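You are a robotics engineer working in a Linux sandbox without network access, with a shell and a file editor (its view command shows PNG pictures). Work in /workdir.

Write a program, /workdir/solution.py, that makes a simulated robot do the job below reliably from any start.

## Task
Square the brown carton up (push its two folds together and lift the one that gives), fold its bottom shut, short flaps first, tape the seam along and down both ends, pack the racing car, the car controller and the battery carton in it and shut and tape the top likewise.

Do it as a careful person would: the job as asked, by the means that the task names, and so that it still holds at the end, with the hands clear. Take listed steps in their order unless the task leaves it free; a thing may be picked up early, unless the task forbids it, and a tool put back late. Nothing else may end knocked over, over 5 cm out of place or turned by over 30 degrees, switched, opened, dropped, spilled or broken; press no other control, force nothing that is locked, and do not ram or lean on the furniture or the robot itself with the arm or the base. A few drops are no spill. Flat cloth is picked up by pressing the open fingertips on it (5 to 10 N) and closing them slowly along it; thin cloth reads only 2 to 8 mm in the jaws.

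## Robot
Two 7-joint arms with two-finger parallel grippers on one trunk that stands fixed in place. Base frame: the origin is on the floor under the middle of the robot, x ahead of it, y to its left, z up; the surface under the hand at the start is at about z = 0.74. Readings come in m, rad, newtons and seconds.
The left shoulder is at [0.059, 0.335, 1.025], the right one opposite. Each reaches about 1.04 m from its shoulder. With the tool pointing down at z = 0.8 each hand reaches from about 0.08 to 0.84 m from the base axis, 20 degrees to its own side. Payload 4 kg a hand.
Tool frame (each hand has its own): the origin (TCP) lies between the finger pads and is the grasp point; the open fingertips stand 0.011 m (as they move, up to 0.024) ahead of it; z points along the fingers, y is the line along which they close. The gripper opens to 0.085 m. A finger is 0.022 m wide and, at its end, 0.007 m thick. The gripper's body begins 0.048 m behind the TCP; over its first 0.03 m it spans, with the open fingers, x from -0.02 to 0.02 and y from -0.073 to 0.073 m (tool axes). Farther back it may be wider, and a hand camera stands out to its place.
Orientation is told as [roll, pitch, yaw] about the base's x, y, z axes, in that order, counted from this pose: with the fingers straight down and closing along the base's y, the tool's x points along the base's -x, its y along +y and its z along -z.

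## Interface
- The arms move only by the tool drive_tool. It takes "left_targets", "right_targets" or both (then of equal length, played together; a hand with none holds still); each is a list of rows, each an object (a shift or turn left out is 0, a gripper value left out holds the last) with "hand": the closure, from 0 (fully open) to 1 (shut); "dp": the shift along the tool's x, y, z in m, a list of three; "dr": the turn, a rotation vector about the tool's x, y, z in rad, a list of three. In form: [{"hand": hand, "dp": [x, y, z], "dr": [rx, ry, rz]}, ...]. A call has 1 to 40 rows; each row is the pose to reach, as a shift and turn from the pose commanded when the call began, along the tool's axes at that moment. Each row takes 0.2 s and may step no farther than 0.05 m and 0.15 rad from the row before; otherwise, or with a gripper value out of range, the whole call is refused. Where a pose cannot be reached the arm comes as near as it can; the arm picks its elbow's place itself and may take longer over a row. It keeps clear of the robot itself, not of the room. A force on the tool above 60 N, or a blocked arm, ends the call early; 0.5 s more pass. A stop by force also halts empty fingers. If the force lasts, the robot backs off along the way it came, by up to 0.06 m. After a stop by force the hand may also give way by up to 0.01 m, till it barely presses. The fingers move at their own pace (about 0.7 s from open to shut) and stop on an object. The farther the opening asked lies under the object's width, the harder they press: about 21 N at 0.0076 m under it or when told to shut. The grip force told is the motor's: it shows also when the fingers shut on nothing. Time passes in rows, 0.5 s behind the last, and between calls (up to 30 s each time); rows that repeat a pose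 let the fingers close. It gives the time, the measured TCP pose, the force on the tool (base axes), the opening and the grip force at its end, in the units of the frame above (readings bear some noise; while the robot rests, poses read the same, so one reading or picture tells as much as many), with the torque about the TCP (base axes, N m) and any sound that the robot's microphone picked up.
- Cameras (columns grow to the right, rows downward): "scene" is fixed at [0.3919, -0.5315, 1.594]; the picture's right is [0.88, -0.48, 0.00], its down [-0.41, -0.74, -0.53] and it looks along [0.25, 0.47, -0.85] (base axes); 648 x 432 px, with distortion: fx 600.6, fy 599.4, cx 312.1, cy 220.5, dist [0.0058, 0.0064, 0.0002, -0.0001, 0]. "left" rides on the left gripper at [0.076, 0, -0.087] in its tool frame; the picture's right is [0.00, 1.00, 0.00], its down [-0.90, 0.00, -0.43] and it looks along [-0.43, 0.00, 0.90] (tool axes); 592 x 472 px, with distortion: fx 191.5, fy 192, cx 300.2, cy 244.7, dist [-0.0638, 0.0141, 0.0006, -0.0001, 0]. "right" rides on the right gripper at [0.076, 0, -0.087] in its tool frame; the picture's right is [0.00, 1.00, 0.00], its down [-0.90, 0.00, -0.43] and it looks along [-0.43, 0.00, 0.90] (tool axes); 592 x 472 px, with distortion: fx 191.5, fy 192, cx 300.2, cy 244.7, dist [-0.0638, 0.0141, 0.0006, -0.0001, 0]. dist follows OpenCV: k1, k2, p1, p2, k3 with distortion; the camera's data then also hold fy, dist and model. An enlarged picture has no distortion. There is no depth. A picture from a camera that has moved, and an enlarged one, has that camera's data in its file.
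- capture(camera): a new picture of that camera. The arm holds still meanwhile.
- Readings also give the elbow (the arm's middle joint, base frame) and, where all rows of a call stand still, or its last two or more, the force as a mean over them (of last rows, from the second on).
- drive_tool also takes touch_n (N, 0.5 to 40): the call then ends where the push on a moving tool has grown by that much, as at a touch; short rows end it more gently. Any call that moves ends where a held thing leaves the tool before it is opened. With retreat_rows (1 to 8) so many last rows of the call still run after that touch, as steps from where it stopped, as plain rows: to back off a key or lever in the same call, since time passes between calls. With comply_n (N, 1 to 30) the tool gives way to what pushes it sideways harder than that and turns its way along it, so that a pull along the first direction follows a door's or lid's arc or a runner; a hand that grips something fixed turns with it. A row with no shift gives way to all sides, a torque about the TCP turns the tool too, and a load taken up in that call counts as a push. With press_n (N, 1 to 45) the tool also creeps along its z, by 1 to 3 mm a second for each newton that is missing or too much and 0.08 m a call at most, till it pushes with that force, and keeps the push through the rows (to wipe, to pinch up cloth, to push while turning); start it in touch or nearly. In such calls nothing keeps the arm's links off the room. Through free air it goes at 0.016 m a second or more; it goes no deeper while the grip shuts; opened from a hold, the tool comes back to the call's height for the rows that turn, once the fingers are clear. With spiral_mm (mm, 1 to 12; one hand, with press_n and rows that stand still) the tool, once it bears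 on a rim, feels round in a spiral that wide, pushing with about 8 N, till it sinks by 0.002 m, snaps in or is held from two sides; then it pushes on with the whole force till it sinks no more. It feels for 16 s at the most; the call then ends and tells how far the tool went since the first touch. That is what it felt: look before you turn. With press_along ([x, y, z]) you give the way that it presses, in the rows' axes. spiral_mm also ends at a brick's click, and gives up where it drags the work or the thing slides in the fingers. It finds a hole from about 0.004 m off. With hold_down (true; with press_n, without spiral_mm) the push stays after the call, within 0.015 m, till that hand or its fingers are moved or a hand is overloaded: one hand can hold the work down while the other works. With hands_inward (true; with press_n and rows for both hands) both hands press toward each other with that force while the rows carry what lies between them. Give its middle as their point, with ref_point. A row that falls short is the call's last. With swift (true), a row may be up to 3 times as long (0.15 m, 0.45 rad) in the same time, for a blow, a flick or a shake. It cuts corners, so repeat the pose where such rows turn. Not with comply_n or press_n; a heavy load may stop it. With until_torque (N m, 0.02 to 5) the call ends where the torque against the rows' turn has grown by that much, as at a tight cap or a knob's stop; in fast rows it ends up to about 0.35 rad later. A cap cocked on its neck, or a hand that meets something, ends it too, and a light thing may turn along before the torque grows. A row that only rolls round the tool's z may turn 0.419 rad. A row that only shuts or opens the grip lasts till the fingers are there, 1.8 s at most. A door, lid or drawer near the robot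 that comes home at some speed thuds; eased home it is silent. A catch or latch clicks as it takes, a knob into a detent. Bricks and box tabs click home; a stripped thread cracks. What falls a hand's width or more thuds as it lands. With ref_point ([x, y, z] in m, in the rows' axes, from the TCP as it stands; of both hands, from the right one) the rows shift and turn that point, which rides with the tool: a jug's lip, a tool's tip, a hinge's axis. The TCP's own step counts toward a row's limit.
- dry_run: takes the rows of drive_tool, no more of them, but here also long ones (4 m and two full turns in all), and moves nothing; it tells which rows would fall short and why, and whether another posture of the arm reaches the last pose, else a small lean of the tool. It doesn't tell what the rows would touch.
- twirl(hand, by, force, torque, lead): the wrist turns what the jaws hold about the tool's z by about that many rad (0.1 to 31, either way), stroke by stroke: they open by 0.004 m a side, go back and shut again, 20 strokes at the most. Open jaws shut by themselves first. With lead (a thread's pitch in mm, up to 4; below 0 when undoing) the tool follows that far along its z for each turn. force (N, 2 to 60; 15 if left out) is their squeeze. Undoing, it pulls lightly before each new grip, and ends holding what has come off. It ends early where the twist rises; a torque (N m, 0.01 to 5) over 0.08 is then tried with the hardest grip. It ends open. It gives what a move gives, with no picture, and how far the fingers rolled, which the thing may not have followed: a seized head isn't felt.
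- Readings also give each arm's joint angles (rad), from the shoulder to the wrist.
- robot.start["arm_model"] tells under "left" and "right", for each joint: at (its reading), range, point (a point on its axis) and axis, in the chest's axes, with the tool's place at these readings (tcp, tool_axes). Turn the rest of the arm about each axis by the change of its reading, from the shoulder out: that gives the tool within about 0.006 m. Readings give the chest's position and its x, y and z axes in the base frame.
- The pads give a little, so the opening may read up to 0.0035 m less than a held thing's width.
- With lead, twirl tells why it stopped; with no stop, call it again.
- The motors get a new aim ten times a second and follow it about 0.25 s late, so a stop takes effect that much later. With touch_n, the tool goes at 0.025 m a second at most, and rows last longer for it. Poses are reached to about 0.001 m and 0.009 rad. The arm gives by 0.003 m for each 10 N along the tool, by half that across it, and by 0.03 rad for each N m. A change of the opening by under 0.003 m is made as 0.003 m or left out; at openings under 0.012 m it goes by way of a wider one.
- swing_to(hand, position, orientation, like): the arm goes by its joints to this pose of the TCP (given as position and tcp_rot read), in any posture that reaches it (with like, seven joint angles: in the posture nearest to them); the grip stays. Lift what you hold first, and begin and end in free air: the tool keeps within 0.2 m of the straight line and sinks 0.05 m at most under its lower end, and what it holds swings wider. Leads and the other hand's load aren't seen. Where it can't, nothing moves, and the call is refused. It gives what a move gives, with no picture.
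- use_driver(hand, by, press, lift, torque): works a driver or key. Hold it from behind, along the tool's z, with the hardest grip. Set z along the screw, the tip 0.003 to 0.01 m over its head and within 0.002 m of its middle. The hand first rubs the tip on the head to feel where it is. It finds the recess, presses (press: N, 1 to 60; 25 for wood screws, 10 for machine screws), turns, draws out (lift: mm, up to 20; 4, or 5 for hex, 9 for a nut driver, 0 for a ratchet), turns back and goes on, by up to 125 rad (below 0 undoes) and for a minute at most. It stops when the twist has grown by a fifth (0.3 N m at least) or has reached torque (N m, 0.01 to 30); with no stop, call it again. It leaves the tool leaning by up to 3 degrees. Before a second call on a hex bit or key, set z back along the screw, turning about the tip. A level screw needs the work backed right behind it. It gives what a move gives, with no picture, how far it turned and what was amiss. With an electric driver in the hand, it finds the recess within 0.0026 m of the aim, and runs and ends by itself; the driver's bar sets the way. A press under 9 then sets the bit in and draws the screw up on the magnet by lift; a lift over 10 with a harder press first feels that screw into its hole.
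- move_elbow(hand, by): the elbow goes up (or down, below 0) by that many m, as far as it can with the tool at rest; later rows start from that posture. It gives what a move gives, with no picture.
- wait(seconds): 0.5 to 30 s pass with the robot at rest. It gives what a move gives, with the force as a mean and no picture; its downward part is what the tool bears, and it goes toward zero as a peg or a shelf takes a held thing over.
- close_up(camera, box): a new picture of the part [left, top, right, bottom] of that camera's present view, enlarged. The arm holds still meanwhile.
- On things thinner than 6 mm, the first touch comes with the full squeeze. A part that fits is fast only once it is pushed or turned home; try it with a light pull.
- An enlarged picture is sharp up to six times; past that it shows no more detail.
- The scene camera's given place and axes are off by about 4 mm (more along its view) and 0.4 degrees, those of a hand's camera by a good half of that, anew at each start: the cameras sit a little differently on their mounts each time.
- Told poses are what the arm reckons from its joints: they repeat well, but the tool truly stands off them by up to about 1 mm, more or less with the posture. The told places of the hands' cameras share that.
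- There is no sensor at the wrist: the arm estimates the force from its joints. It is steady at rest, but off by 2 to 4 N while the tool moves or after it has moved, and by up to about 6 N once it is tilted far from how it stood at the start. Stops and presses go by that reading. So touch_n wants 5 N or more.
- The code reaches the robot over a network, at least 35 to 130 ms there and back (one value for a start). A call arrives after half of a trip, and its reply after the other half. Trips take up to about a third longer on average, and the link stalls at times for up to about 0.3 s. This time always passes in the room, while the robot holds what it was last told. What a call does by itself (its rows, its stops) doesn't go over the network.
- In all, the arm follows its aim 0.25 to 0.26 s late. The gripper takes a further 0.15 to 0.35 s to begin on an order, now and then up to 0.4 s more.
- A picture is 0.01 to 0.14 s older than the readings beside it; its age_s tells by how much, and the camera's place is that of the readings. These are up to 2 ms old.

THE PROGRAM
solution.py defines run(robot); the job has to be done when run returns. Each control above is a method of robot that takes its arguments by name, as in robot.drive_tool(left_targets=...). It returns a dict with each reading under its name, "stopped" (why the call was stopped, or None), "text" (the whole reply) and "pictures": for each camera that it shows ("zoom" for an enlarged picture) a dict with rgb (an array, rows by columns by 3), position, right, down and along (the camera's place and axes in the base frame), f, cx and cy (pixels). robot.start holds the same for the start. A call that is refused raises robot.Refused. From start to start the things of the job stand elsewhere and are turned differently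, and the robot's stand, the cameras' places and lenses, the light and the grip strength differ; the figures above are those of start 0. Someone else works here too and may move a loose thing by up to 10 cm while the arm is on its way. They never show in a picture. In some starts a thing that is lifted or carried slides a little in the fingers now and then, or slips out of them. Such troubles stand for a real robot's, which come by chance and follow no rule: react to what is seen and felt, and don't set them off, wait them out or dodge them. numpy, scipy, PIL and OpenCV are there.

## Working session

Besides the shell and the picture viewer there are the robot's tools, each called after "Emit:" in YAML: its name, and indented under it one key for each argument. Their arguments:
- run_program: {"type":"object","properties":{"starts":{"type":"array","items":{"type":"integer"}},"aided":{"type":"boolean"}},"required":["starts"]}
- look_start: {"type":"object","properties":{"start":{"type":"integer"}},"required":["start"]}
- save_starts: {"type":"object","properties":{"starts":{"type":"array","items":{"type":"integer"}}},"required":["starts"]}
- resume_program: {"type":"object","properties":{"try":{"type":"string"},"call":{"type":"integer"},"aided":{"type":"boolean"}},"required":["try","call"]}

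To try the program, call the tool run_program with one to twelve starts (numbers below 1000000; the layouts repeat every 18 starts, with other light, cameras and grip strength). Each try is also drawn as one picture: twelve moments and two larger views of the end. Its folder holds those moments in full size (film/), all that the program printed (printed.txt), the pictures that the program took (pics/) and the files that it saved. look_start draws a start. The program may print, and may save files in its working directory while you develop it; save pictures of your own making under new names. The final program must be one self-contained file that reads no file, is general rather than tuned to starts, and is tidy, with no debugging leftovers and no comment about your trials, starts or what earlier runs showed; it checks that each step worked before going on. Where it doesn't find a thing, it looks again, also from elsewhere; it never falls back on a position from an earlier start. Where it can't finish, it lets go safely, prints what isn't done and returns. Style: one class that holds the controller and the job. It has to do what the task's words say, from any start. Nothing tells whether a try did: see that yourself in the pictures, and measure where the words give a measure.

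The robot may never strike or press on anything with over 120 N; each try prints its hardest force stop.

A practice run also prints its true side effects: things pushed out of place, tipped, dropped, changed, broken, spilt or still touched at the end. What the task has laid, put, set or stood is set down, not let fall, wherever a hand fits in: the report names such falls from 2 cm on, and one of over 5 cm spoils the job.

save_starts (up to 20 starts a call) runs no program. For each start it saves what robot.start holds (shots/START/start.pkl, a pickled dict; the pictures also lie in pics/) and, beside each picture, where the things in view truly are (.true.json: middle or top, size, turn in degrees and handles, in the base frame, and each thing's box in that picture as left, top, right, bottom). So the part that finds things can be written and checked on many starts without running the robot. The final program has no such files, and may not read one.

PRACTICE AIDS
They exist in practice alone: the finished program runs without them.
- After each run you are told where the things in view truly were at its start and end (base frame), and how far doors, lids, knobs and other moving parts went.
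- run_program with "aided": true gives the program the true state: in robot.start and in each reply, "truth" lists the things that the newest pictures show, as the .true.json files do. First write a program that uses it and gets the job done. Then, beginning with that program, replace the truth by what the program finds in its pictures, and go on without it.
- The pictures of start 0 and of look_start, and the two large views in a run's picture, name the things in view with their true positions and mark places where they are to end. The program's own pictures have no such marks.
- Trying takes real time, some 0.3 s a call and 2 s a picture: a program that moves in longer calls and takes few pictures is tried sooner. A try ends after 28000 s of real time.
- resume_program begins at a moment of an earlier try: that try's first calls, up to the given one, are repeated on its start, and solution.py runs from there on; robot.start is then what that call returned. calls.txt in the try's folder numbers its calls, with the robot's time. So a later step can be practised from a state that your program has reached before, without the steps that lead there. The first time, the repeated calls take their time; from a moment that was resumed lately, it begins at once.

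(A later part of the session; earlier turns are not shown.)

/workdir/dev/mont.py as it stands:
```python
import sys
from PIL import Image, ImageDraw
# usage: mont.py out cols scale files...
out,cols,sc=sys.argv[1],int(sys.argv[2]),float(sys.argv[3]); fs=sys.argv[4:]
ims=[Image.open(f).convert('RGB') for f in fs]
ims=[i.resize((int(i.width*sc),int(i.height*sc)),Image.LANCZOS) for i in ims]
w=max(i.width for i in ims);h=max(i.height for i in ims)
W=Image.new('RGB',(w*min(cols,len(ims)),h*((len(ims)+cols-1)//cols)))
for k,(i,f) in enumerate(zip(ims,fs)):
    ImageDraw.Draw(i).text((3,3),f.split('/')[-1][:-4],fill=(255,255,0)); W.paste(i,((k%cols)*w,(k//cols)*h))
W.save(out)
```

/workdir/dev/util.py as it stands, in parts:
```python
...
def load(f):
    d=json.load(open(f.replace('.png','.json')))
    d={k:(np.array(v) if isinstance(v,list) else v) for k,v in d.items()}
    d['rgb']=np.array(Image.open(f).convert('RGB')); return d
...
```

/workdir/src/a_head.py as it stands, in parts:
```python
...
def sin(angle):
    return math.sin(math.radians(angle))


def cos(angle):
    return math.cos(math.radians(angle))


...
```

Emit:
run_program:
  starts: [1,5,14,16]
  aided: true

```text
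start 1: the program crashed; ended at 2 s after 4 calls; force stops 0; side effects: none; picture: runs/055_start1/film.png
truly, at the start (base frame, m): brown carton middle [0.553, -0.21, 0.742], turned -81.0 degrees; racing car middle [0.396, 0.012, 0.758], turned 32.0 degrees; brown carton inside top [0.508, -0.217, 0.828], turned -81.0 degrees; car controller middle [0.534, 0.037, 0.756], turned -92.0 degrees; battery carton middle [0.606, 0.02, 0.766], turned 26.0 degrees; brown carton back bottom flap middle [0.485, -0.392, 0.752], turned to 0.0 degrees (shut 90.0, open 0.0); brown carton back wall middle [0.578, -0.378, 0.752], turned to 178.0 degrees (shut 90.0, open 0.0); spoiler middle [0.565, 0.205, 0.771], turned -90.0 degrees; brown carton front bottom flap middle [0.46, -0.224, 0.742], turned to 0.0 degrees (shut 90.0, open 0.0); brown carton back top flap middle [0.671, -0.364, 0.752], turned to 0.0 degrees (shut 90.0, open 0.0); brown carton left bottom flap middle [0.458, -0.189, 0.749], turned to 0.0 degrees (shut 90.0, open 0.0); brown carton left wall middle [0.547, -0.175, 0.749], turned to 2.0 degrees (shut 90.0, open 0.0); brown carton left top flap middle [0.636, -0.162, 0.749], turned to 0.0 degrees (shut 90.0, open 0.0); red tape gun middle [0.594, -0.586, 0.769], turned 5.0 degrees; truck body middle [0.693, 0.285, 0.784], turned -90.0 degrees; lamp bar middle [0.52, 0.278, 0.76], turned -90.0 degrees
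truly, at the end (base frame, m): brown carton middle [0.553, -0.21, 0.742], turned -81.0 degrees; racing car middle [0.396, 0.012, 0.758], turned 32.0 degrees; brown carton inside top [0.508, -0.217, 0.828], turned -81.0 degrees; car controller middle [0.534, 0.037, 0.756], turned -92.0 degrees; battery carton middle [0.606, 0.02, 0.766], turned 26.0 degrees; brown carton back wall middle [0.578, -0.378, 0.752], turned to 178.0 degrees (shut 90.0, open 0.0); brown carton back top flap middle [0.671, -0.364, 0.752], turned to 0.0 degrees (shut 90.0, open 0.0); spoiler middle [0.565, 0.205, 0.771], turned -90.0 degrees; brown carton front top flap middle [0.645, -0.196, 0.742], turned to 0.0 degrees (shut 90.0, open 0.0); brown carton left wall middle [0.547, -0.175, 0.749], turned to 2.0 degrees (shut 90.0, open 0.0); brown carton back bottom flap middle [0.485, -0.392, 0.752], turned to 0.0 degrees (shut 90.0, open 0.0); brown carton left top flap middle [0.636, -0.162, 0.749], turned to 0.0 degrees (shut 90.0, open 0.0); truck body middle [0.693, 0.285, 0.784], turned -90.0 degrees; carton leaflet middle [0.848, -0.203, 0.873], turned -82.0 degrees; brown carton front bottom flap middle [0.46, -0.224, 0.742], turned to 0.0 degrees (shut 90.0, open 0.0); brown carton left bottom flap middle [0.458, -0.189, 0.749], turned to 0.0 degrees (shut 90.0, open 0.0)
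truly, parts that move: brown carton back bottom flap turns from 90 (shut) to 0 (open) degrees: 0 at the start, 0 to 0 on the way, 0 at the end; brown carton back wall turns from 90 (shut) to 0 (open) degrees: 178 at the start, 178 to 178 on the way, 178 at the end; brown carton front bottom flap turns from 90 (shut) to 0 (open) degrees: 0 at the start, 0 to 0 on the way, 0 at the end; brown carton back top flap turns from 90 (shut) to 0 (open) degrees: 0 at the start, 0 to 0 on the way, 0 at the end; brown carton left bottom flap turns from 90 (shut) to 0 (open) degrees: 0 at the start, 0 to 0 on the way, 0 at the end; brown carton left wall turns from 90 (shut) to 0 (open) degrees: 2 at the start, 2 to 2 on the way, 2 at the end; brown carton left top flap turns from 90 (shut) to 0 (open) degrees: 0 at the start, 0 to 0 on the way, 0 at the end; brown carton front top flap turns from 90 (shut) to 0 (open) degrees: 0 at the start, 0 to 0 on the way, 0 at the end
step 0 t0.0
Traceback (most recent call last):
  File "solution.py", line 856, in run
    print('step',i,'t%.1f'%s.state['t']); f()
                                          ~^^
  File "solution.py", line 747, in clear_goods
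    self.survey()
    ~~~~~~~~~~~^^
  File "solution.py", line 333, in survey
    self.see_all([self.picture(camera) for camera in ("left", "right", "scene")])
    ~~~~~~~~~~~~^^^^^^^^^^^^^^^^^^^^^^^^^^^^^^^^^^^^^^^^^^^^^^^^^^^^^^^^^^^^^^^^^
  File "solution.py", line 831, in see_all
    s.goods={n:s.xy(n) for n in GOODS}; s.gun_seen=s.xy('red tape gun'); s.carton_seen=s.true_carton('flat',None)
                                                   ~~~~^^^^^^^^^^^^^^^^
  File "solution.py", line 829, in xy
    def xy(s,n): t=s.all[n]; return (t['centre'][0],t['centre'][1],t['yaw'])
                   ~~~~~^^^
KeyError: 'red tape gun'

start 5: the program crashed; ended at 3 s after 4 calls; force stops 0; side effects: none; picture: runs/055_start5/film.png
truly, at the start (base frame, m): brown carton middle [0.627, -0.228, 0.742], turned -94.0 degrees; racing car middle [0.44, -0.079, 0.758], turned -80.0 degrees; brown carton inside top [0.583, -0.225, 0.828], turned -94.0 degrees; car controller middle [0.681, 0.005, 0.756], turned -133.0 degrees; battery carton middle [0.808, -0.051, 0.766], turned -20.0 degrees; brown carton back bottom flap middle [0.522, -0.391, 0.752], turned to 0.0 degrees (shut 90.0, open 0.0); brown carton back wall middle [0.616, -0.397, 0.752], turned to 178.0 degrees (shut 90.0, open 0.0); brown carton back top flap middle [0.709, -0.404, 0.752], turned to 0.0 degrees (shut 90.0, open 0.0); brown carton left bottom flap middle [0.54, -0.187, 0.749], turned to 0.0 degrees (shut 90.0, open 0.0); brown carton front bottom flap middle [0.533, -0.221, 0.742], turned to 0.0 degrees (shut 90.0, open 0.0); spoiler middle [0.665, 0.155, 0.771], turned -90.0 degrees; lamp bar middle [0.62, 0.228, 0.76], turned -90.0 degrees; brown carton left wall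 middle [0.629, -0.193, 0.749], turned to 2.0 degrees (shut 90.0, open 0.0); brown carton front top flap middle [0.721, -0.234, 0.742], turned to 0.0 degrees (shut 90.0, open 0.0); red tape gun middle [0.763, -0.611, 0.769], turned -6.0 degrees; bumper middle [0.62, 0.292, 0.762], turned -90.0 degrees
truly, at the end (base frame, m): brown carton middle [0.627, -0.228, 0.742], turned -94.0 degrees; racing car middle [0.44, -0.079, 0.758], turned -80.0 degrees; brown carton inside top [0.583, -0.225, 0.828], turned -94.0 degrees; car controller middle [0.681, 0.005, 0.756], turned -133.0 degrees; battery carton middle [0.808, -0.051, 0.766], turned -20.0 degrees; spoiler middle [0.665, 0.155, 0.771], turned -90.0 degrees; brown carton back wall middle [0.616, -0.397, 0.752], turned to 178.0 degrees (shut 90.0, open 0.0); brown carton back bottom flap middle [0.522, -0.391, 0.752], turned to 0.0 degrees (shut 90.0, open 0.0); aerial tube middle [0.7, 0.285, 0.818], turned -90.0 degrees; brown carton left wall middle [0.629, -0.193, 0.749], turned to 2.0 degrees (shut 90.0, open 0.0); brown carton front bottom flap middle [0.533, -0.221, 0.742], turned to 0.0 degrees (shut 90.0, open 0.0); brown carton left bottom flap middle [0.54, -0.187, 0.749], turned to 0.0 degrees (shut 90.0, open 0.0); lamp bar middle [0.62, 0.228, 0.76], turned -90.0 degrees; brown carton back top flap middle [0.709, -0.404, 0.752], turned to 0.0 degrees (shut 90.0, open 0.0); truck body middle [0.793, 0.235, 0.784], turned -90.0 degrees; brown carton front top flap middle [0.721, -0.234, 0.742], turned to 0.0 degrees (shut 90.0, open 0.0)
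truly, parts that move: brown carton back bottom flap turns from 90 (shut) to 0 (open) degrees: 0 at the start, 0 to 0 on the way, 0 at the end; brown carton back wall turns from 90 (shut) to 0 (open) degrees: 178 at the start, 178 to 178 on the way, 178 at the end; brown carton back top flap turns from 90 (shut) to 0 (open) degrees: 0 at the start, 0 to 0 on the way, 0 at the end; brown carton left bottom flap turns from 90 (shut) to 0 (open) degrees: 0 at the start, 0 to 0 on the way, 0 at the end; brown carton front bottom flap turns from 90 (shut) to 0 (open) degrees: 0 at the start, 0 to 0 on the way, 0 at the end; brown carton left wall turns from 90 (shut) to 0 (open) degrees: 2 at the start, 2 to 2 on the way, 2 at the end; brown carton front top flap turns from 90 (shut) to 0 (open) degrees: 0 at the start, 0 to 0 on the way, 0 at the end
step 0 t0.0
Traceback (most recent call last):
  File "solution.py", line 856, in run
    print('step',i,'t%.1f'%s.state['t']); f()
                                          ~^^
  File "solution.py", line 747, in clear_goods
    self.survey()
    ~~~~~~~~~~~^^
  File "solution.py", line 333, in survey
    self.see_all([self.picture(camera) for camera in ("left", "right", "scene")])
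    ~~~~~~~~~~~~^^^^^^^^^^^^^^^^^^^^^^^^^^^^^^^^^^^^^^^^^^^^^^^^^^^^^^^^^^^^^^^^^
  File "solution.py", line 831, in see_all
    s.goods={n:s.xy(n) for n in GOODS}; s.gun_seen=s.xy('red tape gun'); s.carton_seen=s.true_carton('flat',None)
                                                   ~~~~^^^^^^^^^^^^^^^^
  File "solution.py", line 829, in xy
    def xy(s,n): t=s.all[n]; return (t['centre'][0],t['centre'][1],t['yaw'])
                   ~~~~~^^^
KeyError: 'red tape gun'

start 14: the program crashed; ended at 3 s after 4 calls; force stops 0; side effects: none; picture: runs/055_start14/film.png
truly, at the start (base frame, m): racing car middle [0.476, -0.004, 0.758], turned 29.0 degrees; brown carton inside top [0.485, -0.299, 0.828], turned -137.0 degrees; car controller middle [0.72, 0.024, 0.756], turned -158.0 degrees; battery carton middle [0.691, -0.064, 0.766], turned 147.0 degrees; brown carton back wall middle [0.392, -0.448, 0.752], turned to 178.0 degrees (shut 90.0, open 0.0); brown carton back top flap middle [0.457, -0.516, 0.752], turned to 0.0 degrees (shut 90.0, open 0.0); brown carton back bottom flap middle [0.328, -0.38, 0.752], turned to 0.0 degrees (shut 90.0, open 0.0); brown carton right bottom flap middle [0.305, -0.407, 0.745], turned to -0.0 degrees (shut 90.0, open 0.0); brown carton left wall middle [0.541, -0.307, 0.749], turned to 2.0 degrees (shut 90.0, open 0.0); brown carton front top flap middle [0.58, -0.4, 0.742], turned to 0.0 degrees (shut 90.0, open 0.0); brown carton left top flap middle [0.603, -0.373, 0.749], turned to 0.0 degrees (shut 90.0, open 0.0); brown carton front bottom flap middle [0.451, -0.263, 0.742], turned to 0.0 degrees (shut 90.0, open 0.0); spoiler middle [0.565, 0.155, 0.771], turned -90.0 degrees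; brown carton left bottom flap middle [0.479, -0.242, 0.749], turned to 0.0 degrees (shut 90.0, open 0.0); red tape gun middle [0.571, -0.628, 0.769], turned 25.0 degrees; lamp bar middle [0.52, 0.228, 0.76], turned -90.0 degrees
truly, at the end (base frame, m): brown carton middle [0.515, -0.331, 0.742], turned -137.0 degrees; racing car middle [0.476, -0.004, 0.758], turned 29.0 degrees; brown carton inside top [0.485, -0.299, 0.828], turned -137.0 degrees; car controller middle [0.72, 0.024, 0.756], turned -158.0 degrees; battery carton middle [0.691, -0.064, 0.766], turned 147.0 degrees; spoiler middle [0.565, 0.155, 0.771], turned -90.0 degrees; brown carton left wall middle [0.541, -0.307, 0.749], turned to 2.0 degrees (shut 90.0, open 0.0); brown carton left top flap middle [0.603, -0.373, 0.749], turned to 0.0 degrees (shut 90.0, open 0.0); truck body middle [0.693, 0.235, 0.784], turned -90.0 degrees; aerial tube middle [0.6, 0.285, 0.818], turned -90.0 degrees; brown carton front top flap middle [0.58, -0.4, 0.742], turned to 0.0 degrees (shut 90.0, open 0.0); brown carton left bottom flap middle [0.479, -0.242, 0.749], turned to 0.0 degrees (shut 90.0, open 0.0); carton leaflet middle [0.856, -0.289, 0.873], turned -92.0 degrees; brown carton front bottom flap middle [0.451, -0.263, 0.742], turned to 0.0 degrees (shut 90.0, open 0.0); lamp bar middle [0.52, 0.228, 0.76], turned -90.0 degrees; bumper middle [0.52, 0.292, 0.762], turned -90.0 degrees
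truly, parts that move: brown carton back wall turns from 90 (shut) to 0 (open) degrees: 178 at the start, 178 to 178 on the way, 178 at the end; brown carton back top flap turns from 90 (shut) to 0 (open) degrees: 0 at the start, 0 to 0 on the way, 0 at the end; brown carton back bottom flap turns from 90 (shut) to 0 (open) degrees: 0 at the start, 0 to 0 on the way, 0 at the end; brown carton right bottom flap turns from 90 (shut) to 0 (open) degrees: -0 at the start, -0 to -0 on the way, -0 at the end; brown carton left wall turns from 90 (shut) to 0 (open) degrees: 2 at the start, 2 to 2 on the way, 2 at the end; brown carton front top flap turns from 90 (shut) to 0 (open) degrees: 0 at the start, 0 to 0 on the way, 0 at the end; brown carton left top flap turns from 90 (shut) to 0 (open) degrees: 0 at the start, 0 to 0 on the way, 0 at the end; brown carton front bottom flap turns from 90 (shut) to 0 (open) degrees: 0 at the start, 0 to 0 on the way, 0 at the end
step 0 t0.0
Traceback (most recent call last):
  File "solution.py", line 856, in run
    print('step',i,'t%.1f'%s.state['t']); f()
                                          ~^^
  File "solution.py", line 747, in clear_goods
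    self.survey()
    ~~~~~~~~~~~^^
  File "solution.py", line 333, in survey
    self.see_all([self.picture(camera) for camera in ("left", "right", "scene")])
    ~~~~~~~~~~~~^^^^^^^^^^^^^^^^^^^^^^^^^^^^^^^^^^^^^^^^^^^^^^^^^^^^^^^^^^^^^^^^^
  File "solution.py", line 831, in see_all
    s.goods={n:s.xy(n) for n in GOODS}; s.gun_seen=s.xy('red tape gun'); s.carton_seen=s.true_carton('flat',None)
                                                   ~~~~^^^^^^^^^^^^^^^^
  File "solution.py", line 829, in xy
    def xy(s,n): t=s.all[n]; return (t['centre'][0],t['centre'][1],t['yaw'])
                   ~~~~~^^^
KeyError: 'red tape gun'

start 16: the program ran to its end; ended at 553 s after 269 calls; force stops 0; side effects: none; picture: runs/055_start16/film.png
truly, at the start (base frame, m): brown carton middle [0.643, -0.046, 0.742], turned -105.0 degrees; racing car middle [0.571, 0.197, 0.758], turned -90.0 degrees; brown carton inside top [0.6, -0.035, 0.828], turned -105.0 degrees; car controller middle [0.494, 0.22, 0.756], turned 88.0 degrees; battery carton middle [0.748, 0.185, 0.766], turned -16.0 degrees; spoiler middle [0.615, 0.355, 0.771], turned -90.0 degrees; lamp bar middle [0.57, 0.428, 0.76], turned -90.0 degrees; aerial tube middle [0.65, 0.485, 0.818], turned -90.0 degrees; bumper middle [0.57, 0.492, 0.762], turned -90.0 degrees; truck body middle [0.743, 0.435, 0.784], turned -90.0 degrees; bumper middle [0.57, 0.542, 0.762], turned -90.0 degrees; brown carton back bottom flap middle [0.509, -0.186, 0.752], turned to 0.0 degrees (shut 90.0, open 0.0); brown carton right bottom flap middle [0.504, -0.221, 0.745], turned to -0.0 degrees (shut 90.0, open 0.0); brown carton back wall middle [0.6, -0.21, 0.752], turned to 178.0 degrees (shut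 90.0, open 0.0); brown carton right wall middle [0.591, -0.244, 0.745], turned to 2.0 degrees (shut 90.0, open 0.0); brown carton front bottom flap middle [0.553, -0.022, 0.742], turned to 0.0 degrees (shut 90.0, open 0.0)
truly, at the end (base frame, m): brown carton middle [0.46, -0.061, 0.792], turned 20.0 degrees; brown carton back top flap middle [0.509, -0.181, 0.843], turned to 90.3 degrees (shut 90.0, open 0.0); brown carton back wall middle [0.524, -0.222, 0.792], turned to 92.2 degrees (shut 90.0, open 0.0); spoiler middle [0.615, 0.355, 0.771], turned -90.0 degrees; brown carton left top flap middle [0.417, -0.166, 0.839], turned to 90.0 degrees (shut 90.0, open 0.0); brown carton front top flap middle [0.474, -0.101, 0.843], turned to 90.3 degrees (shut 90.0, open 0.0); red tape gun middle [0.708, -0.469, 0.769], turned 22.0 degrees; lamp bar middle [0.57, 0.428, 0.76], turned -90.0 degrees; brown carton left wall middle [0.377, -0.182, 0.792], turned to 87.8 degrees (shut 90.0, open 0.0); brown carton right top flap middle [0.566, -0.116, 0.839], turned to 90.0 degrees (shut 90.0, open 0.0)
truly, parts that move: brown carton back bottom flap turns from 90 (shut) to 0 (open) degrees: 0 at the start, -1.5 to 90.3 on the way, 90 at the end; brown carton right bottom flap turns from 90 (shut) to 0 (open) degrees: -0 at the start, -0 to 97.2 on the way, 89.7 at the end; brown carton back wall turns from 90 (shut) to 0 (open) degrees: 178 at the start, 45.8 to 178 on the way, 92.2 at the end; brown carton right wall turns from 90 (shut) to 0 (open) degrees: 2 at the start, 2 to 134.2 on the way, 87.8 at the end; brown carton front bottom flap turns from 90 (shut) to 0 (open) degrees: 0 at the start, -1.5 to 90.3 on the way, 90 at the end; brown carton right top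 flap turns from 90 (shut) to 0 (open) degrees: -0 at the start, -0 to 90.6 on the way, 90 at the end; brown carton back top flap turns from 90 (shut) to 0 (open) degrees: 0 at the start, -4.7 to 90.3 on the way, 90.3 at the end; brown carton left wall turns from 90 (shut) to 0 (open) degrees: 2 at the start, 2 to 134.2 on the way, 87.8 at the end
 0.3 -1.7] w 52.0 22.0 rip
   top t248 L [ 1.2  1.5 16.8] R [-2.   0.2  7.4] w 52.0 22.0 rip
   top2 t254 L [ 0.3 -0.3  2.4] R [-2.2  0.   3.7] w 60.0 22.4 rip, rip
   edge t259 L [-2.3  1.3 15.8] R [-1.  -0.1  1.7] w 51.6 22.8 rip
   round t262 L [-2.3  1.1 15.7] R [-3.8 -2.  -3.7] w 51.6 22.0 
   in t263 L [-1.6  0.8 15.6] R [-8.1 -3.6 -3.1] w 52.0 22.8 rip
   down t265 L [-1.3  0.7 15.8] R [-6.9 -1.4 -2.1] w 52.0 23.2 rip
   cut50 t267 L [-1.8  1.1 16. ] R [-5.5 -2.  -4.5] w 52.0 22.8 snap
   off t273 L [-0.2  1.3  1. ] R [-3.5 -1.8 -4.1] w 60.0 22.0 
step 5 t298.6
bottom up t302 0.4939 -0.1337 22.3 wall 88 z 0.8760 bb=90 fb=90 lb=90 rb=90
  STOP t322.9 stopped in row 5 (left hand): the held thing 
step 6 t325.9
open t334 0.5000 -0.1400 18.7 wall 88 z 0.7920 bb=90 fb=90 lb=90 rb=90
   took t351 L [-0.1  1.5  1. ] R [0.4 1.1 1.5] w 54.4 0.0 
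   set t360 L [0.4 0.3 0.4] R [2.  0.5 1.3] w 54.4 0.0 
open t368 0.5000 -0.1400 18.7 wall 88 z 0.7920 bb=90 fb=90 lb=90 rb=90
   took t385 L [0.9 0.9 0.5] R [0.6 0.1 1.1] w 38.0 0.0 
   set t394 L [-0.5  0.5  1.5] R [ 0.8 -0.6  1. ] w 38.0 0.0 
open t402 0.5000 -0.1400 18.7 wall 88 z 0.7920 bb=90 fb=90 lb=90 rb=90
   took t420 L [-0.4  1.8  1.5] R [0.7 0.9 0.1] w 60.0 0.0 
   set t429 L [-0.7  0.5 -1.6] R [1.3 0.4 1.7] w 60.0 0.0 
step 7 t436.0
open t438 0.4940 -0.1420 18.7 wall 88 z 0.7920 bb=90 fb=90 lb=90 rb=90
   r71 t458 L [-0.1  3.2  4.8] R [-0.2 -2.8  6.9] w 86.4 0.0 
   r90 t462 L [0.6 0.2 0.9] R [-3.7  2.4 13.4] w 85.2 0.0 
   held t472 L [-2.2  4.1 19.1] R [-3.3  2.4 13.2] w 52.0 0.0 
shut t477 0.4913 -0.1416 19.7 wall 88 z 0.7920 bb=90 bt=90 fb=90 ft=90 lb=90 lt=90 rb=90 rt=90
step 8 t476.8
gun (0.708, -0.468, 22.0)
   inhand [ 0.3 -0.5  2.6] beta 16.5
   pressed t498 L [-3.1  4.4 20.2] R [ 2.4  0.7 -2.6] w 52.4 22.4 rip
   wall t501 L [-2.8  4.2 20.2] R [ 2.6  2.  -4.9] w 52.4 22.8 rip
   corner t502 L [-2.8  4.1 19.9] R [-0.5  0.5  0. ] w 52.4 22.0 rip
   top t506 L [-2.7  4.1 19.8] R [-0.9  0.   6.2] w 52.4 22.0 rip
   top2 t512 L [ 0.5 -0.3  1.7] R [-2.  -1.1  2. ] w 60.4 22.4 rip, rip, rip
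   edge t518 L [-1.6  2.4 14.9] R [-2.8  0.   1.4] w 52.0 22.4 rip
   round t520 L [-1.7  2.2 14.9] R [-2.  -0.9 -2.5] w 51.6 22.0 
   in t521 L [-1.5  2.5 14.8] R [-7.4 -2.3 -3.2] w 51.6 22.8 rip
   down t523 L [-1.6  2.3 14.8] R [-7.4 -2.1 -2.4] w 51.6 23.2 rip, snap, rip
   cut50 t525 L [-1.5  2.2 14.9] R [-7.  -2.2 -3.8] w 52.0 22.8 snap
   off t531 L [1.1 0.6 0.7] R [-3.4  0.4 -3.2] w 59.6 22.4 
step 9 t548.9
```

```bash
cd /workdir; grep -E "pressed|wall t|corner|down t|cut" runs/055_start16/printed.txt | head -5; python3 dev/mont.py tmp/m.png 3 0.75 runs/055_start1/pics/002_left.png runs/055_start1/pics/003_right.png runs/055_start1/pics/004_scene.png runs/055_start5/pics/002_left.png runs/055_start5/pics/003_right.png runs/055_start14/pics/003_right.png runs/055_start16/pics/002_left.png runs/055_start16/pics/003_right.png runs/055_start16/pics/000_right.png
```

```text
   pressed t240 L [ 1.1  1.6 17.3] R [ 3.   2.7 -4.1] w 52.0 22.4 rip
   wall t243 L [ 0.7  1.6 17.1] R [ 2.1  0.1 -1.9] w 52.0 22.8 rip
   corner t245 L [ 1.1  1.4 17. ] R [ 1.2  0.3 -1.7] w 52.0 22.0 rip
   down t265 L [-1.3  0.7 15.8] R [-6.9 -1.4 -2.1] w 52.0 23.2 rip
   cut50 t267 L [-1.8  1.1 16. ] R [-5.5 -2.  -4.5] w 52.0 22.8 snap
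```

View /workdir/tmp/m.png

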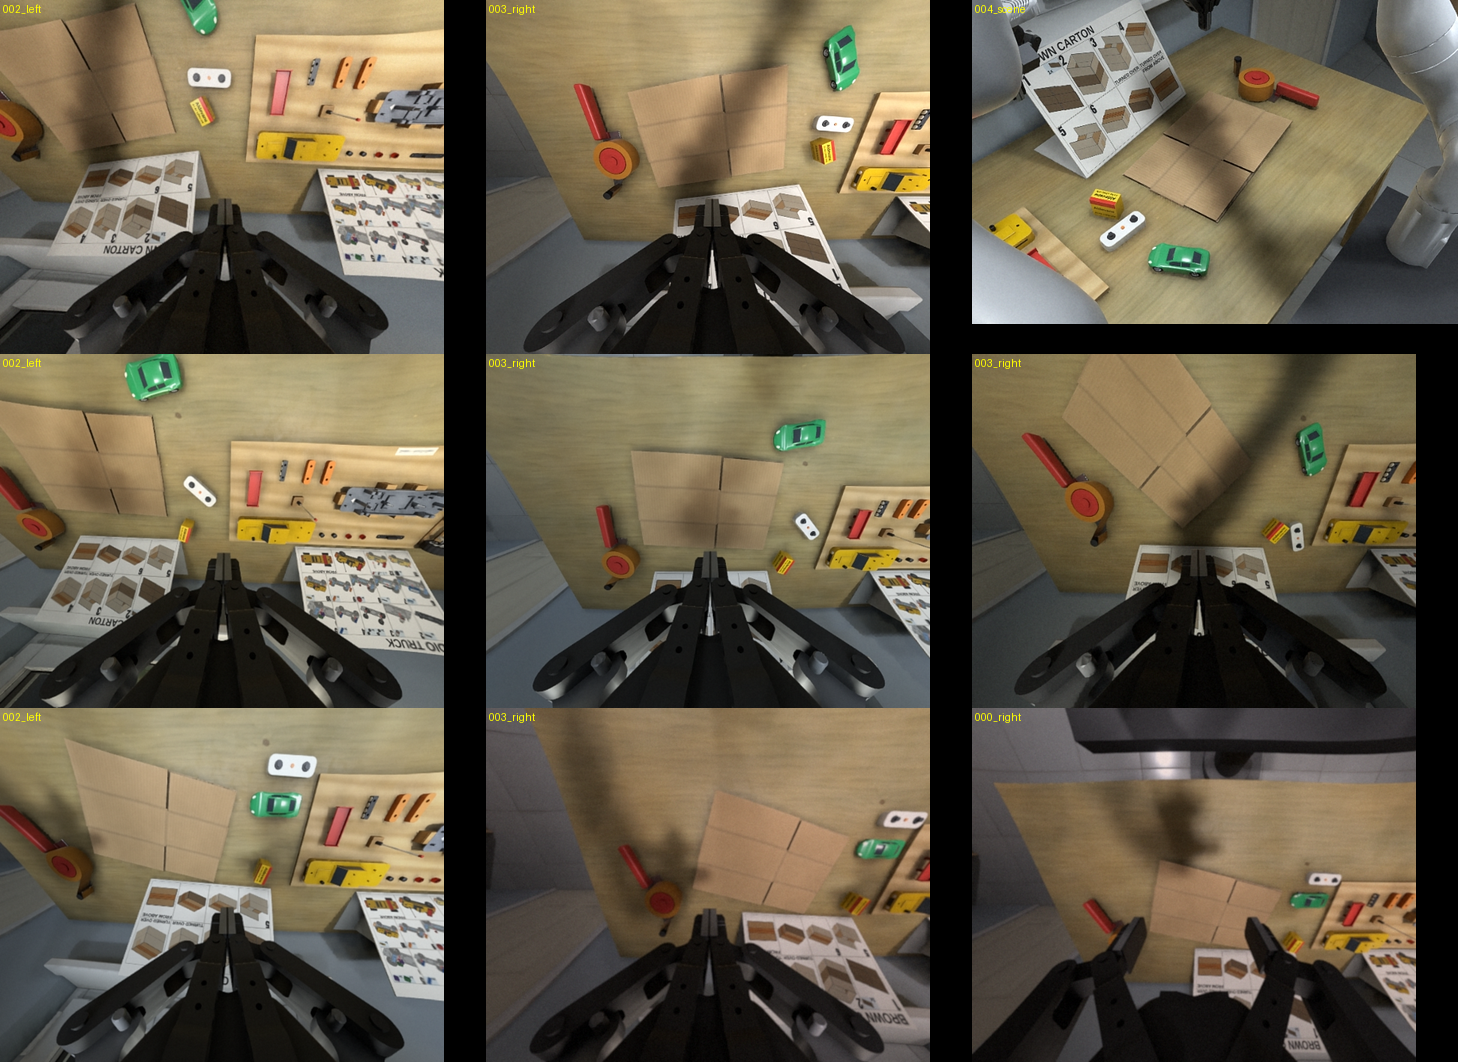

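```bash
cd /workdir && cat > dev/logs.py <<'E'
import pickle,glob,cv2,numpy as np,json,sys
from PIL import Image
def log(run):
    L=pickle.load(open(glob.glob('/workdir/runs/%s*/log.pkl'%run)[0],'rb'))
    for e in L: e['pic']['rgb']=cv2.imdecode(e['pic']['rgb'],1)
    return L
def shot(i):
    st=pickle.load(open('/workdir/shots/%d/start.pkl'%i,'rb')); T={}
    for f in glob.glob('/workdir/shots/%d/pics/*.true.json'%i):
        t=json.load(open(f)); T.update({x['name']:x for x in (t['things'] if isinstance(t,dict) else t)})
    return st,T
def mont(ims,cols,name='/workdir/tmp/m.png',scale=1):
    h=max(i.shape[0] for i in ims); w=max(i.shape[1] for i in ims); rows=-(-len(ims)//cols); M=np.zeros((rows*h,cols*w,3),np.uint8)
    for k,i in enumerate(ims):
        if i.ndim==2: i=np.dstack([i]*3)
        M[k//cols*h:k//cols*h+i.shape[0],k%cols*w:k%cols*w+i.shape[1]]=i
    if scale!=1: M=cv2.resize(M,None,fx=scale,fy=scale,interpolation=cv2.INTER_AREA if scale<1 else cv2.INTER_NEAREST)
    Image.fromarray(M).save(name)
E
python3 - <<'E'
import sys; sys.path.insert(0,'/workdir/dev')
from logs import *
L=log('055_start16'); print([(i,e['cam'][0],e['tag']) for i,e in enumerate(L)]); print({k:(v if k!='rgb' else v.shape) for k,v in L[0]['pic'].items()})
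ims=[]
for i in (1,9,11,12):
    e=L[i]; a=np.log(cv2.GaussianBlur(e['pic']['rgb'].astype(np.float32),(0,0),0.8)+4)
    u=a[...,0]+a[...,2]-2*a[...,1]; v=a[...,0]-a[...,2]
    ims+=[e['pic']['rgb'],np.clip((u+0.4)*320,0,255).astype(np.uint8),np.clip(v*160,0,255).astype(np.uint8)]
mont(ims,3,scale=0.75)
E
```

```text
[(0, 'l', ''), (1, 'r', ''), (2, 's', ''), (3, 'l', 'car controller'), (4, 'l', 'racing car'), (5, 'l', 'battery carton'), (6, 'r', ''), (7, 'l', 'flat'), (8, 'r', ''), (9, 'l', 'flat'), (10, 'r', ''), (11, 'l', 'lying'), (12, 'r', ''), (13, 'l', 'standing'), (14, 'r', ''), (15, 'l', 'standing'), (16, 'r', 'bottom up'), (17, 'l', 'bottom up'), (18, 'r', 'gun'), (19, 'r', 'inhand'), (20, 'l', ''), (21, 'r', ''), (22, 'r', 'bottom up'), (23, 'l', 'bottom up'), (24, 'r', ''), (25, 'l', 'open'), (26, 'l', 'racing car'), (27, 'r', ''), (28, 'l', 'open'), (29, 'l', 'car controller'), (30, 'r', ''), (31, 'l', 'open'), (32, 'l', 'battery carton'), (33, 'r', ''), (34, 'l', 'open'), (35, 'r', 'shut'), (36, 'l', 'shut'), (37, 'r', 'gun'), (38, 'r', 'inhand'), (39, 'l', ''), (40, 'r', '')]
{'position': array([0.5613, 0.1006, 1.1702]), 'right': array([-0.003 ,  0.9984, -0.0561]), 'down': array([0.8329, 0.0335, 0.5524]), 'along': array([ 0.5534, -0.0451, -0.8317]), 'f': 191.5, 'cx': 300.2, 'cy': 244.7, 'fy': 192.0, 'dist': array([-0.0638,  0.0141,  0.0006, -0.0001,  0.    ]), 'model': 'radial', 'age_s': 0.031, 'rgb': (472, 592, 3)}
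```

View /workdir/tmp/m.png

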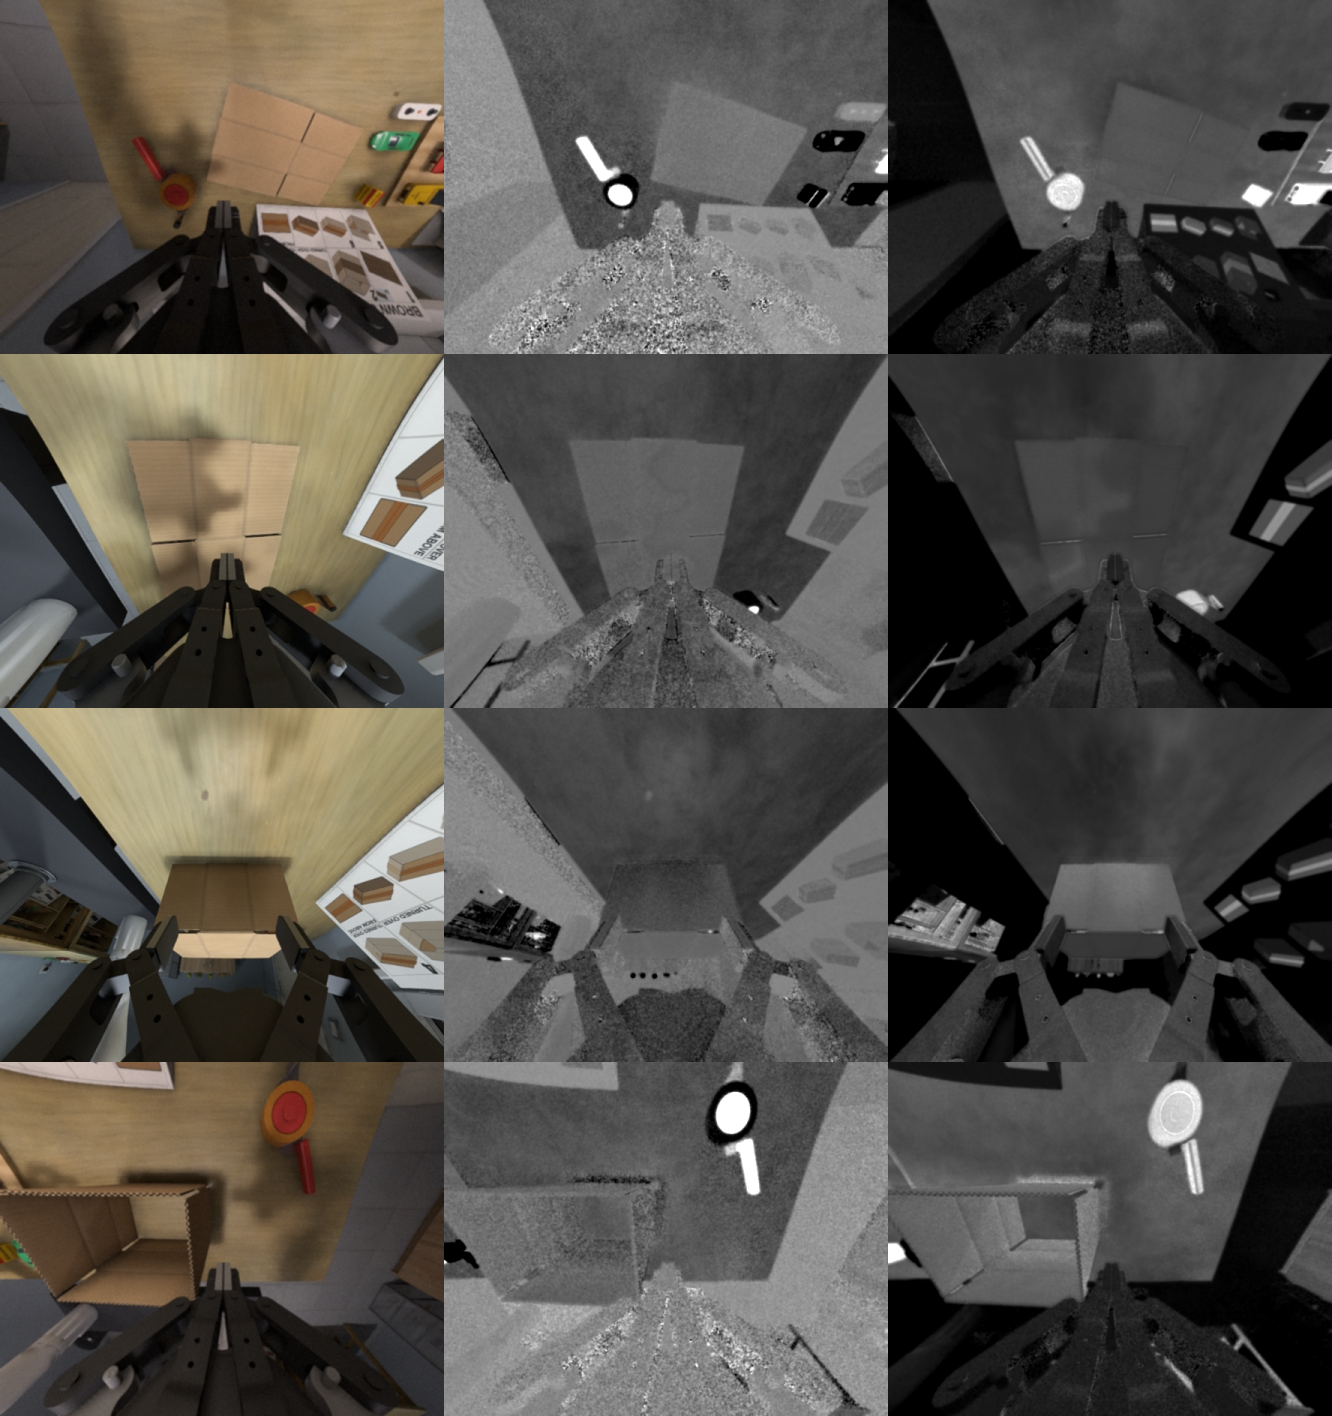

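Emit:
save_starts:
  starts: [18,19,20,21,22,23,24,25,26,27,28,29,30,31,32,33,34,35]

```text
shots/18: start.pkl, pics/000_scene.true.json, pics/000_right.true.json, pics/000_left.true.json
shots/19: start.pkl, pics/000_scene.true.json, pics/000_right.true.json, pics/000_left.true.json
shots/20: start.pkl, pics/000_scene.true.json, pics/000_right.true.json, pics/000_left.true.json
shots/21: start.pkl, pics/000_scene.true.json, pics/000_right.true.json, pics/000_left.true.json
shots/22: start.pkl, pics/000_scene.true.json, pics/000_right.true.json, pics/000_left.true.json
shots/23: start.pkl, pics/000_scene.true.json, pics/000_right.true.json, pics/000_left.true.json
shots/24: start.pkl, pics/000_scene.true.json, pics/000_right.true.json, pics/000_left.true.json
shots/25: start.pkl, pics/000_scene.true.json, pics/000_right.true.json, pics/000_left.true.json
shots/26: start.pkl, pics/000_scene.true.json, pics/000_right.true.json, pics/000_left.true.json
shots/27: start.pkl, pics/000_scene.true.json, pics/000_right.true.json, pics/000_left.true.json
shots/28: start.pkl, pics/000_scene.true.json, pics/000_right.true.json, pics/000_left.true.json
shots/29: start.pkl, pics/000_scene.true.json, pics/000_right.true.json, pics/000_left.true.json
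shots/30: start.pkl, pics/000_scene.true.json, pics/000_right.true.json, pics/000_left.true.json
shots/31: start.pkl, pics/000_scene.true.json, pics/000_right.true.json, pics/000_left.true.json
shots/32: start.pkl, pics/000_scene.true.json, pics/000_right.true.json, pics/000_left.true.json
shots/33: start.pkl, pics/000_scene.true.json, pics/000_right.true.json, pics/000_left.true.json
shots/34: start.pkl, pics/000_scene.true.json, pics/000_right.true.json, pics/000_left.true.json
shots/35: start.pkl, pics/000_scene.true.json, pics/000_right.true.json, pics/000_left.true.json
```

```bash
cd /workdir && cat >> dev/logs.py <<'E'
def proj(p,P):
    q=(np.asarray(P,float)-p['position'])@np.column_stack([p['right'],p['down'],p['along']]); n=q[...,:2]/np.maximum(q[...,2:],1e-3); r=(n**2).sum(-1,keepdims=True); d=p['dist']
    return n*(1+d[0]*r+d[1]*r*r)*[p['f'],p['fy']]+[p['cx'],p['cy']]
def orth(p,z,x0,x1,y0,y1,res=0.002):
    g=np.stack(np.meshgrid(np.arange(y1,y0,-res),np.arange(x1,x0,-res))[::-1]+(np.full((1,1),z),) if 0 else np.broadcast_arrays(np.arange(x1,x0,-res)[:,None],np.arange(y1,y0,-res)[None],z),-1)
    uv=proj(p,g).astype(np.float32); return cv2.remap(p['rgb'],uv[...,0],uv[...,1],cv2.INTER_LINEAR)
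E
python3 - <<'E'
import sys; sys.path.insert(0,'/workdir/dev')
from logs import *
np.set_printoptions(precision=2,suppress=True,linewidth=200)
ims=[]; 
for i in range(18,36):
    st,T=shot(i)
    p=st['pictures']['right' if i%2 else 'left']; ims.append(cv2.resize(p['rgb'][:300],None,fx=0.45,fy=0.45,interpolation=cv2.INTER_AREA))
mont(ims,6)
F=np.array([[shot(i)[0]['pictures'][c][k] for k in ('f','cx','cy')]+list(shot(i)[0]['pictures'][c]['dist'][:2])+list(shot(i)[0]['pictures'][c]['rgb'].shape[:2]) for i in range(0,36,2) for c in ('left','right')]); print(F.min(0),F.max(0))
E
```

```text
[191.5  300.2  244.7   -0.06   0.01 472.   592.  ] [191.5  300.2  244.7   -0.06   0.01 472.   592.  ]
```

View /workdir/tmp/m.png

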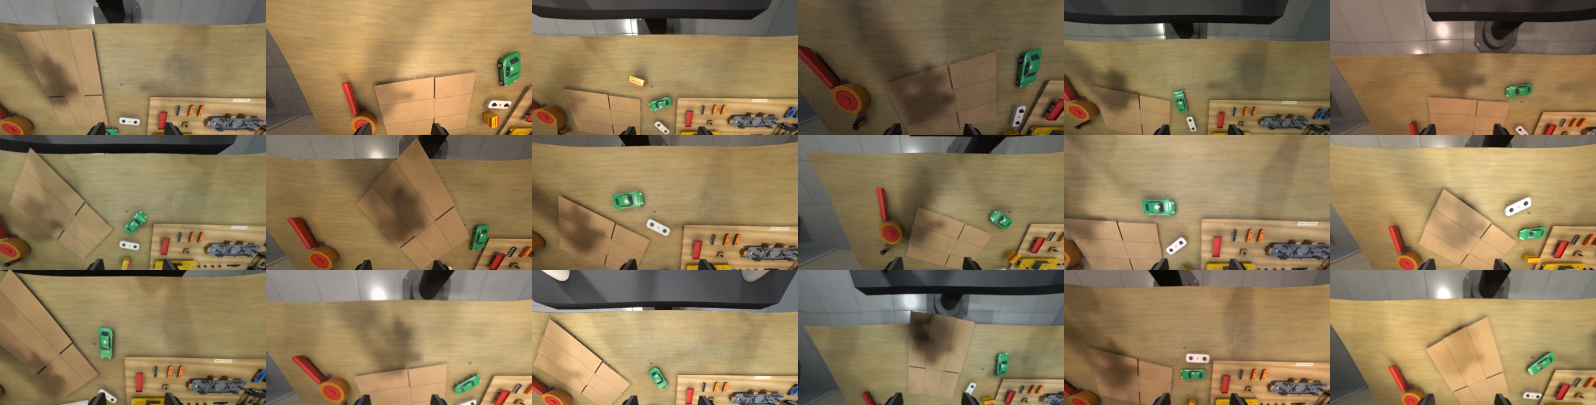

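```bash
cd /workdir && cat > dev/col.py <<'E'
import sys; sys.path.insert(0,'/workdir/dev')
from logs import *
import matplotlib; matplotlib.use('Agg'); import matplotlib.pyplot as plt
np.set_printoptions(precision=2,suppress=True,linewidth=200)
def feat(rgb):
    a=np.log(cv2.GaussianBlur(rgb.astype(np.float32),(0,0),0.7)+4); return np.dstack([a[...,0]-a[...,1],a[...,1]-a[...,2],a.max(-1)])
D={}
for i in range(36):
    st,T=shot(i)
    for c in ('left','right'):
        p=st['pictures'][c]; F=feat(p['rgb'])
        def samp(P):
            uv=proj(p,np.array(P)).round().astype(int); k=(uv[:,0]>5)&(uv[:,0]<586)&(uv[:,1]>5)&(uv[:,1]<250); return F[uv[k,1],uv[k,0]]
        g=np.stack(np.broadcast_arrays(np.arange(0.3,0.8,0.01)[:,None],np.arange(-0.68,0.6,0.01)[None],0.74),-1).reshape(-1,3); s=samp(g)
        ref=np.median(s,0)
        for _ in range(3): k=s[:,0]-s[:,1]<ref[0]-ref[1]+0.08; ref=np.median(s[k],0)
        D.setdefault('ref',[]).append(ref[None]); D.setdefault('table',[]).append(s[k][::20]-ref)
        def add(name,n,off):
            if n not in T: return
            t=T[n]; a=np.radians(t.get('yaw',0)); R=np.array([[np.cos(a),-np.sin(a),0],[np.sin(a),np.cos(a),0],[0,0,1]])
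            D.setdefault(name,[]).append(samp(np.array(t['centre'])+np.array(off)@R.T)-ref)
        add('car','racing car',[[u,v,0.004] for u in (-.045,.04) for v in (-.01,.01)])
        add('ctl','car controller',[[u,v,0.002] for u in (-.01,.01) for v in (-.01,.01)])
        add('bat','battery carton',[[u,0,z] for u in (-.015,0,.015) for z in (0,0.015,0.026)])
        add('hub','red tape gun',[[.037+u,.0095+v,0.029] for u in (-.015,.015) for v in (-.015,.015)])
        add('handle','red tape gun',[[u,-.0175,0.01] for u in (-.13,-.1,-.07)])
        add('roll','red tape gun',[[.037+u,.0095+v,0.025] for u,v in ((-.046,0),(.046,0),(0,.046),(0,-.046))])
        add('carton','brown carton back wall',[[u,v,0] for u in (-.04,.04) for v in (-.04,.04)])
        add('board','spoiler',[[u,v,-0.015] for u in (-.035,.035) for v in (-.06,.06)])
        add('truck','truck body',[[u,0,0] for u in (-.06,.06)])
fig,ax=plt.subplots(1,2,figsize=(15,7))
for n,v in D.items():
    v=np.vstack(v); print(n,len(v),np.percentile(v,[2,50,98],axis=0).T.ravel())
    if n!='ref': ax[0].plot(v[:,0],v[:,1],'.',ms=3,label=n); ax[1].plot(v[:,0]-v[:,1],v[:,2],'.',ms=3)
ax[0].legend(markerscale=4); ax[0].grid(); ax[1].grid(); plt.tight_layout(); plt.savefig('tmp/m.png',dpi=80)
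E
python3 dev/col.py; python3 - <<'E'
import sys; sys.path.insert(0,'/workdir/dev')
from logs import *
st,T=shot(19)
for n in ('racing car','car controller','battery carton'): print(T[n])
E
```

```text
{'name': 'racing car', 'centre': [0.396, 0.012, 0.758], 'size': [0.122, 0.055, 0.036], 'yaw': 32.0, 'tilt': 0, 'foot_top_z': [0.74, 0.776], 'box': [228, 131, 281, 194]}
{'name': 'car controller', 'centre': [0.534, 0.037, 0.756], 'size': [0.104, 0.038, 0.032], 'yaw': -92.0, 'tilt': 0, 'foot_top_z': [0.74, 0.772], 'box': [249, 219, 295, 238]}
{'name': 'battery carton', 'centre': [0.606, 0.02, 0.766], 'size': [0.06, 0.032, 0.053], 'yaw': 26.0, 'tilt': 0, 'foot_top_z': [0.74, 0.793], 'box': [253, 241, 280, 275]}Traceback (most recent call last):
  File "/workdir/dev/col.py", line 3, in <module>
    import matplotlib; matplotlib.use('Agg'); import matplotlib.pyplot as plt
    ^^^^^^^^^^^^^^^^^
ModuleNotFoundError: No module named 'matplotlib'
```

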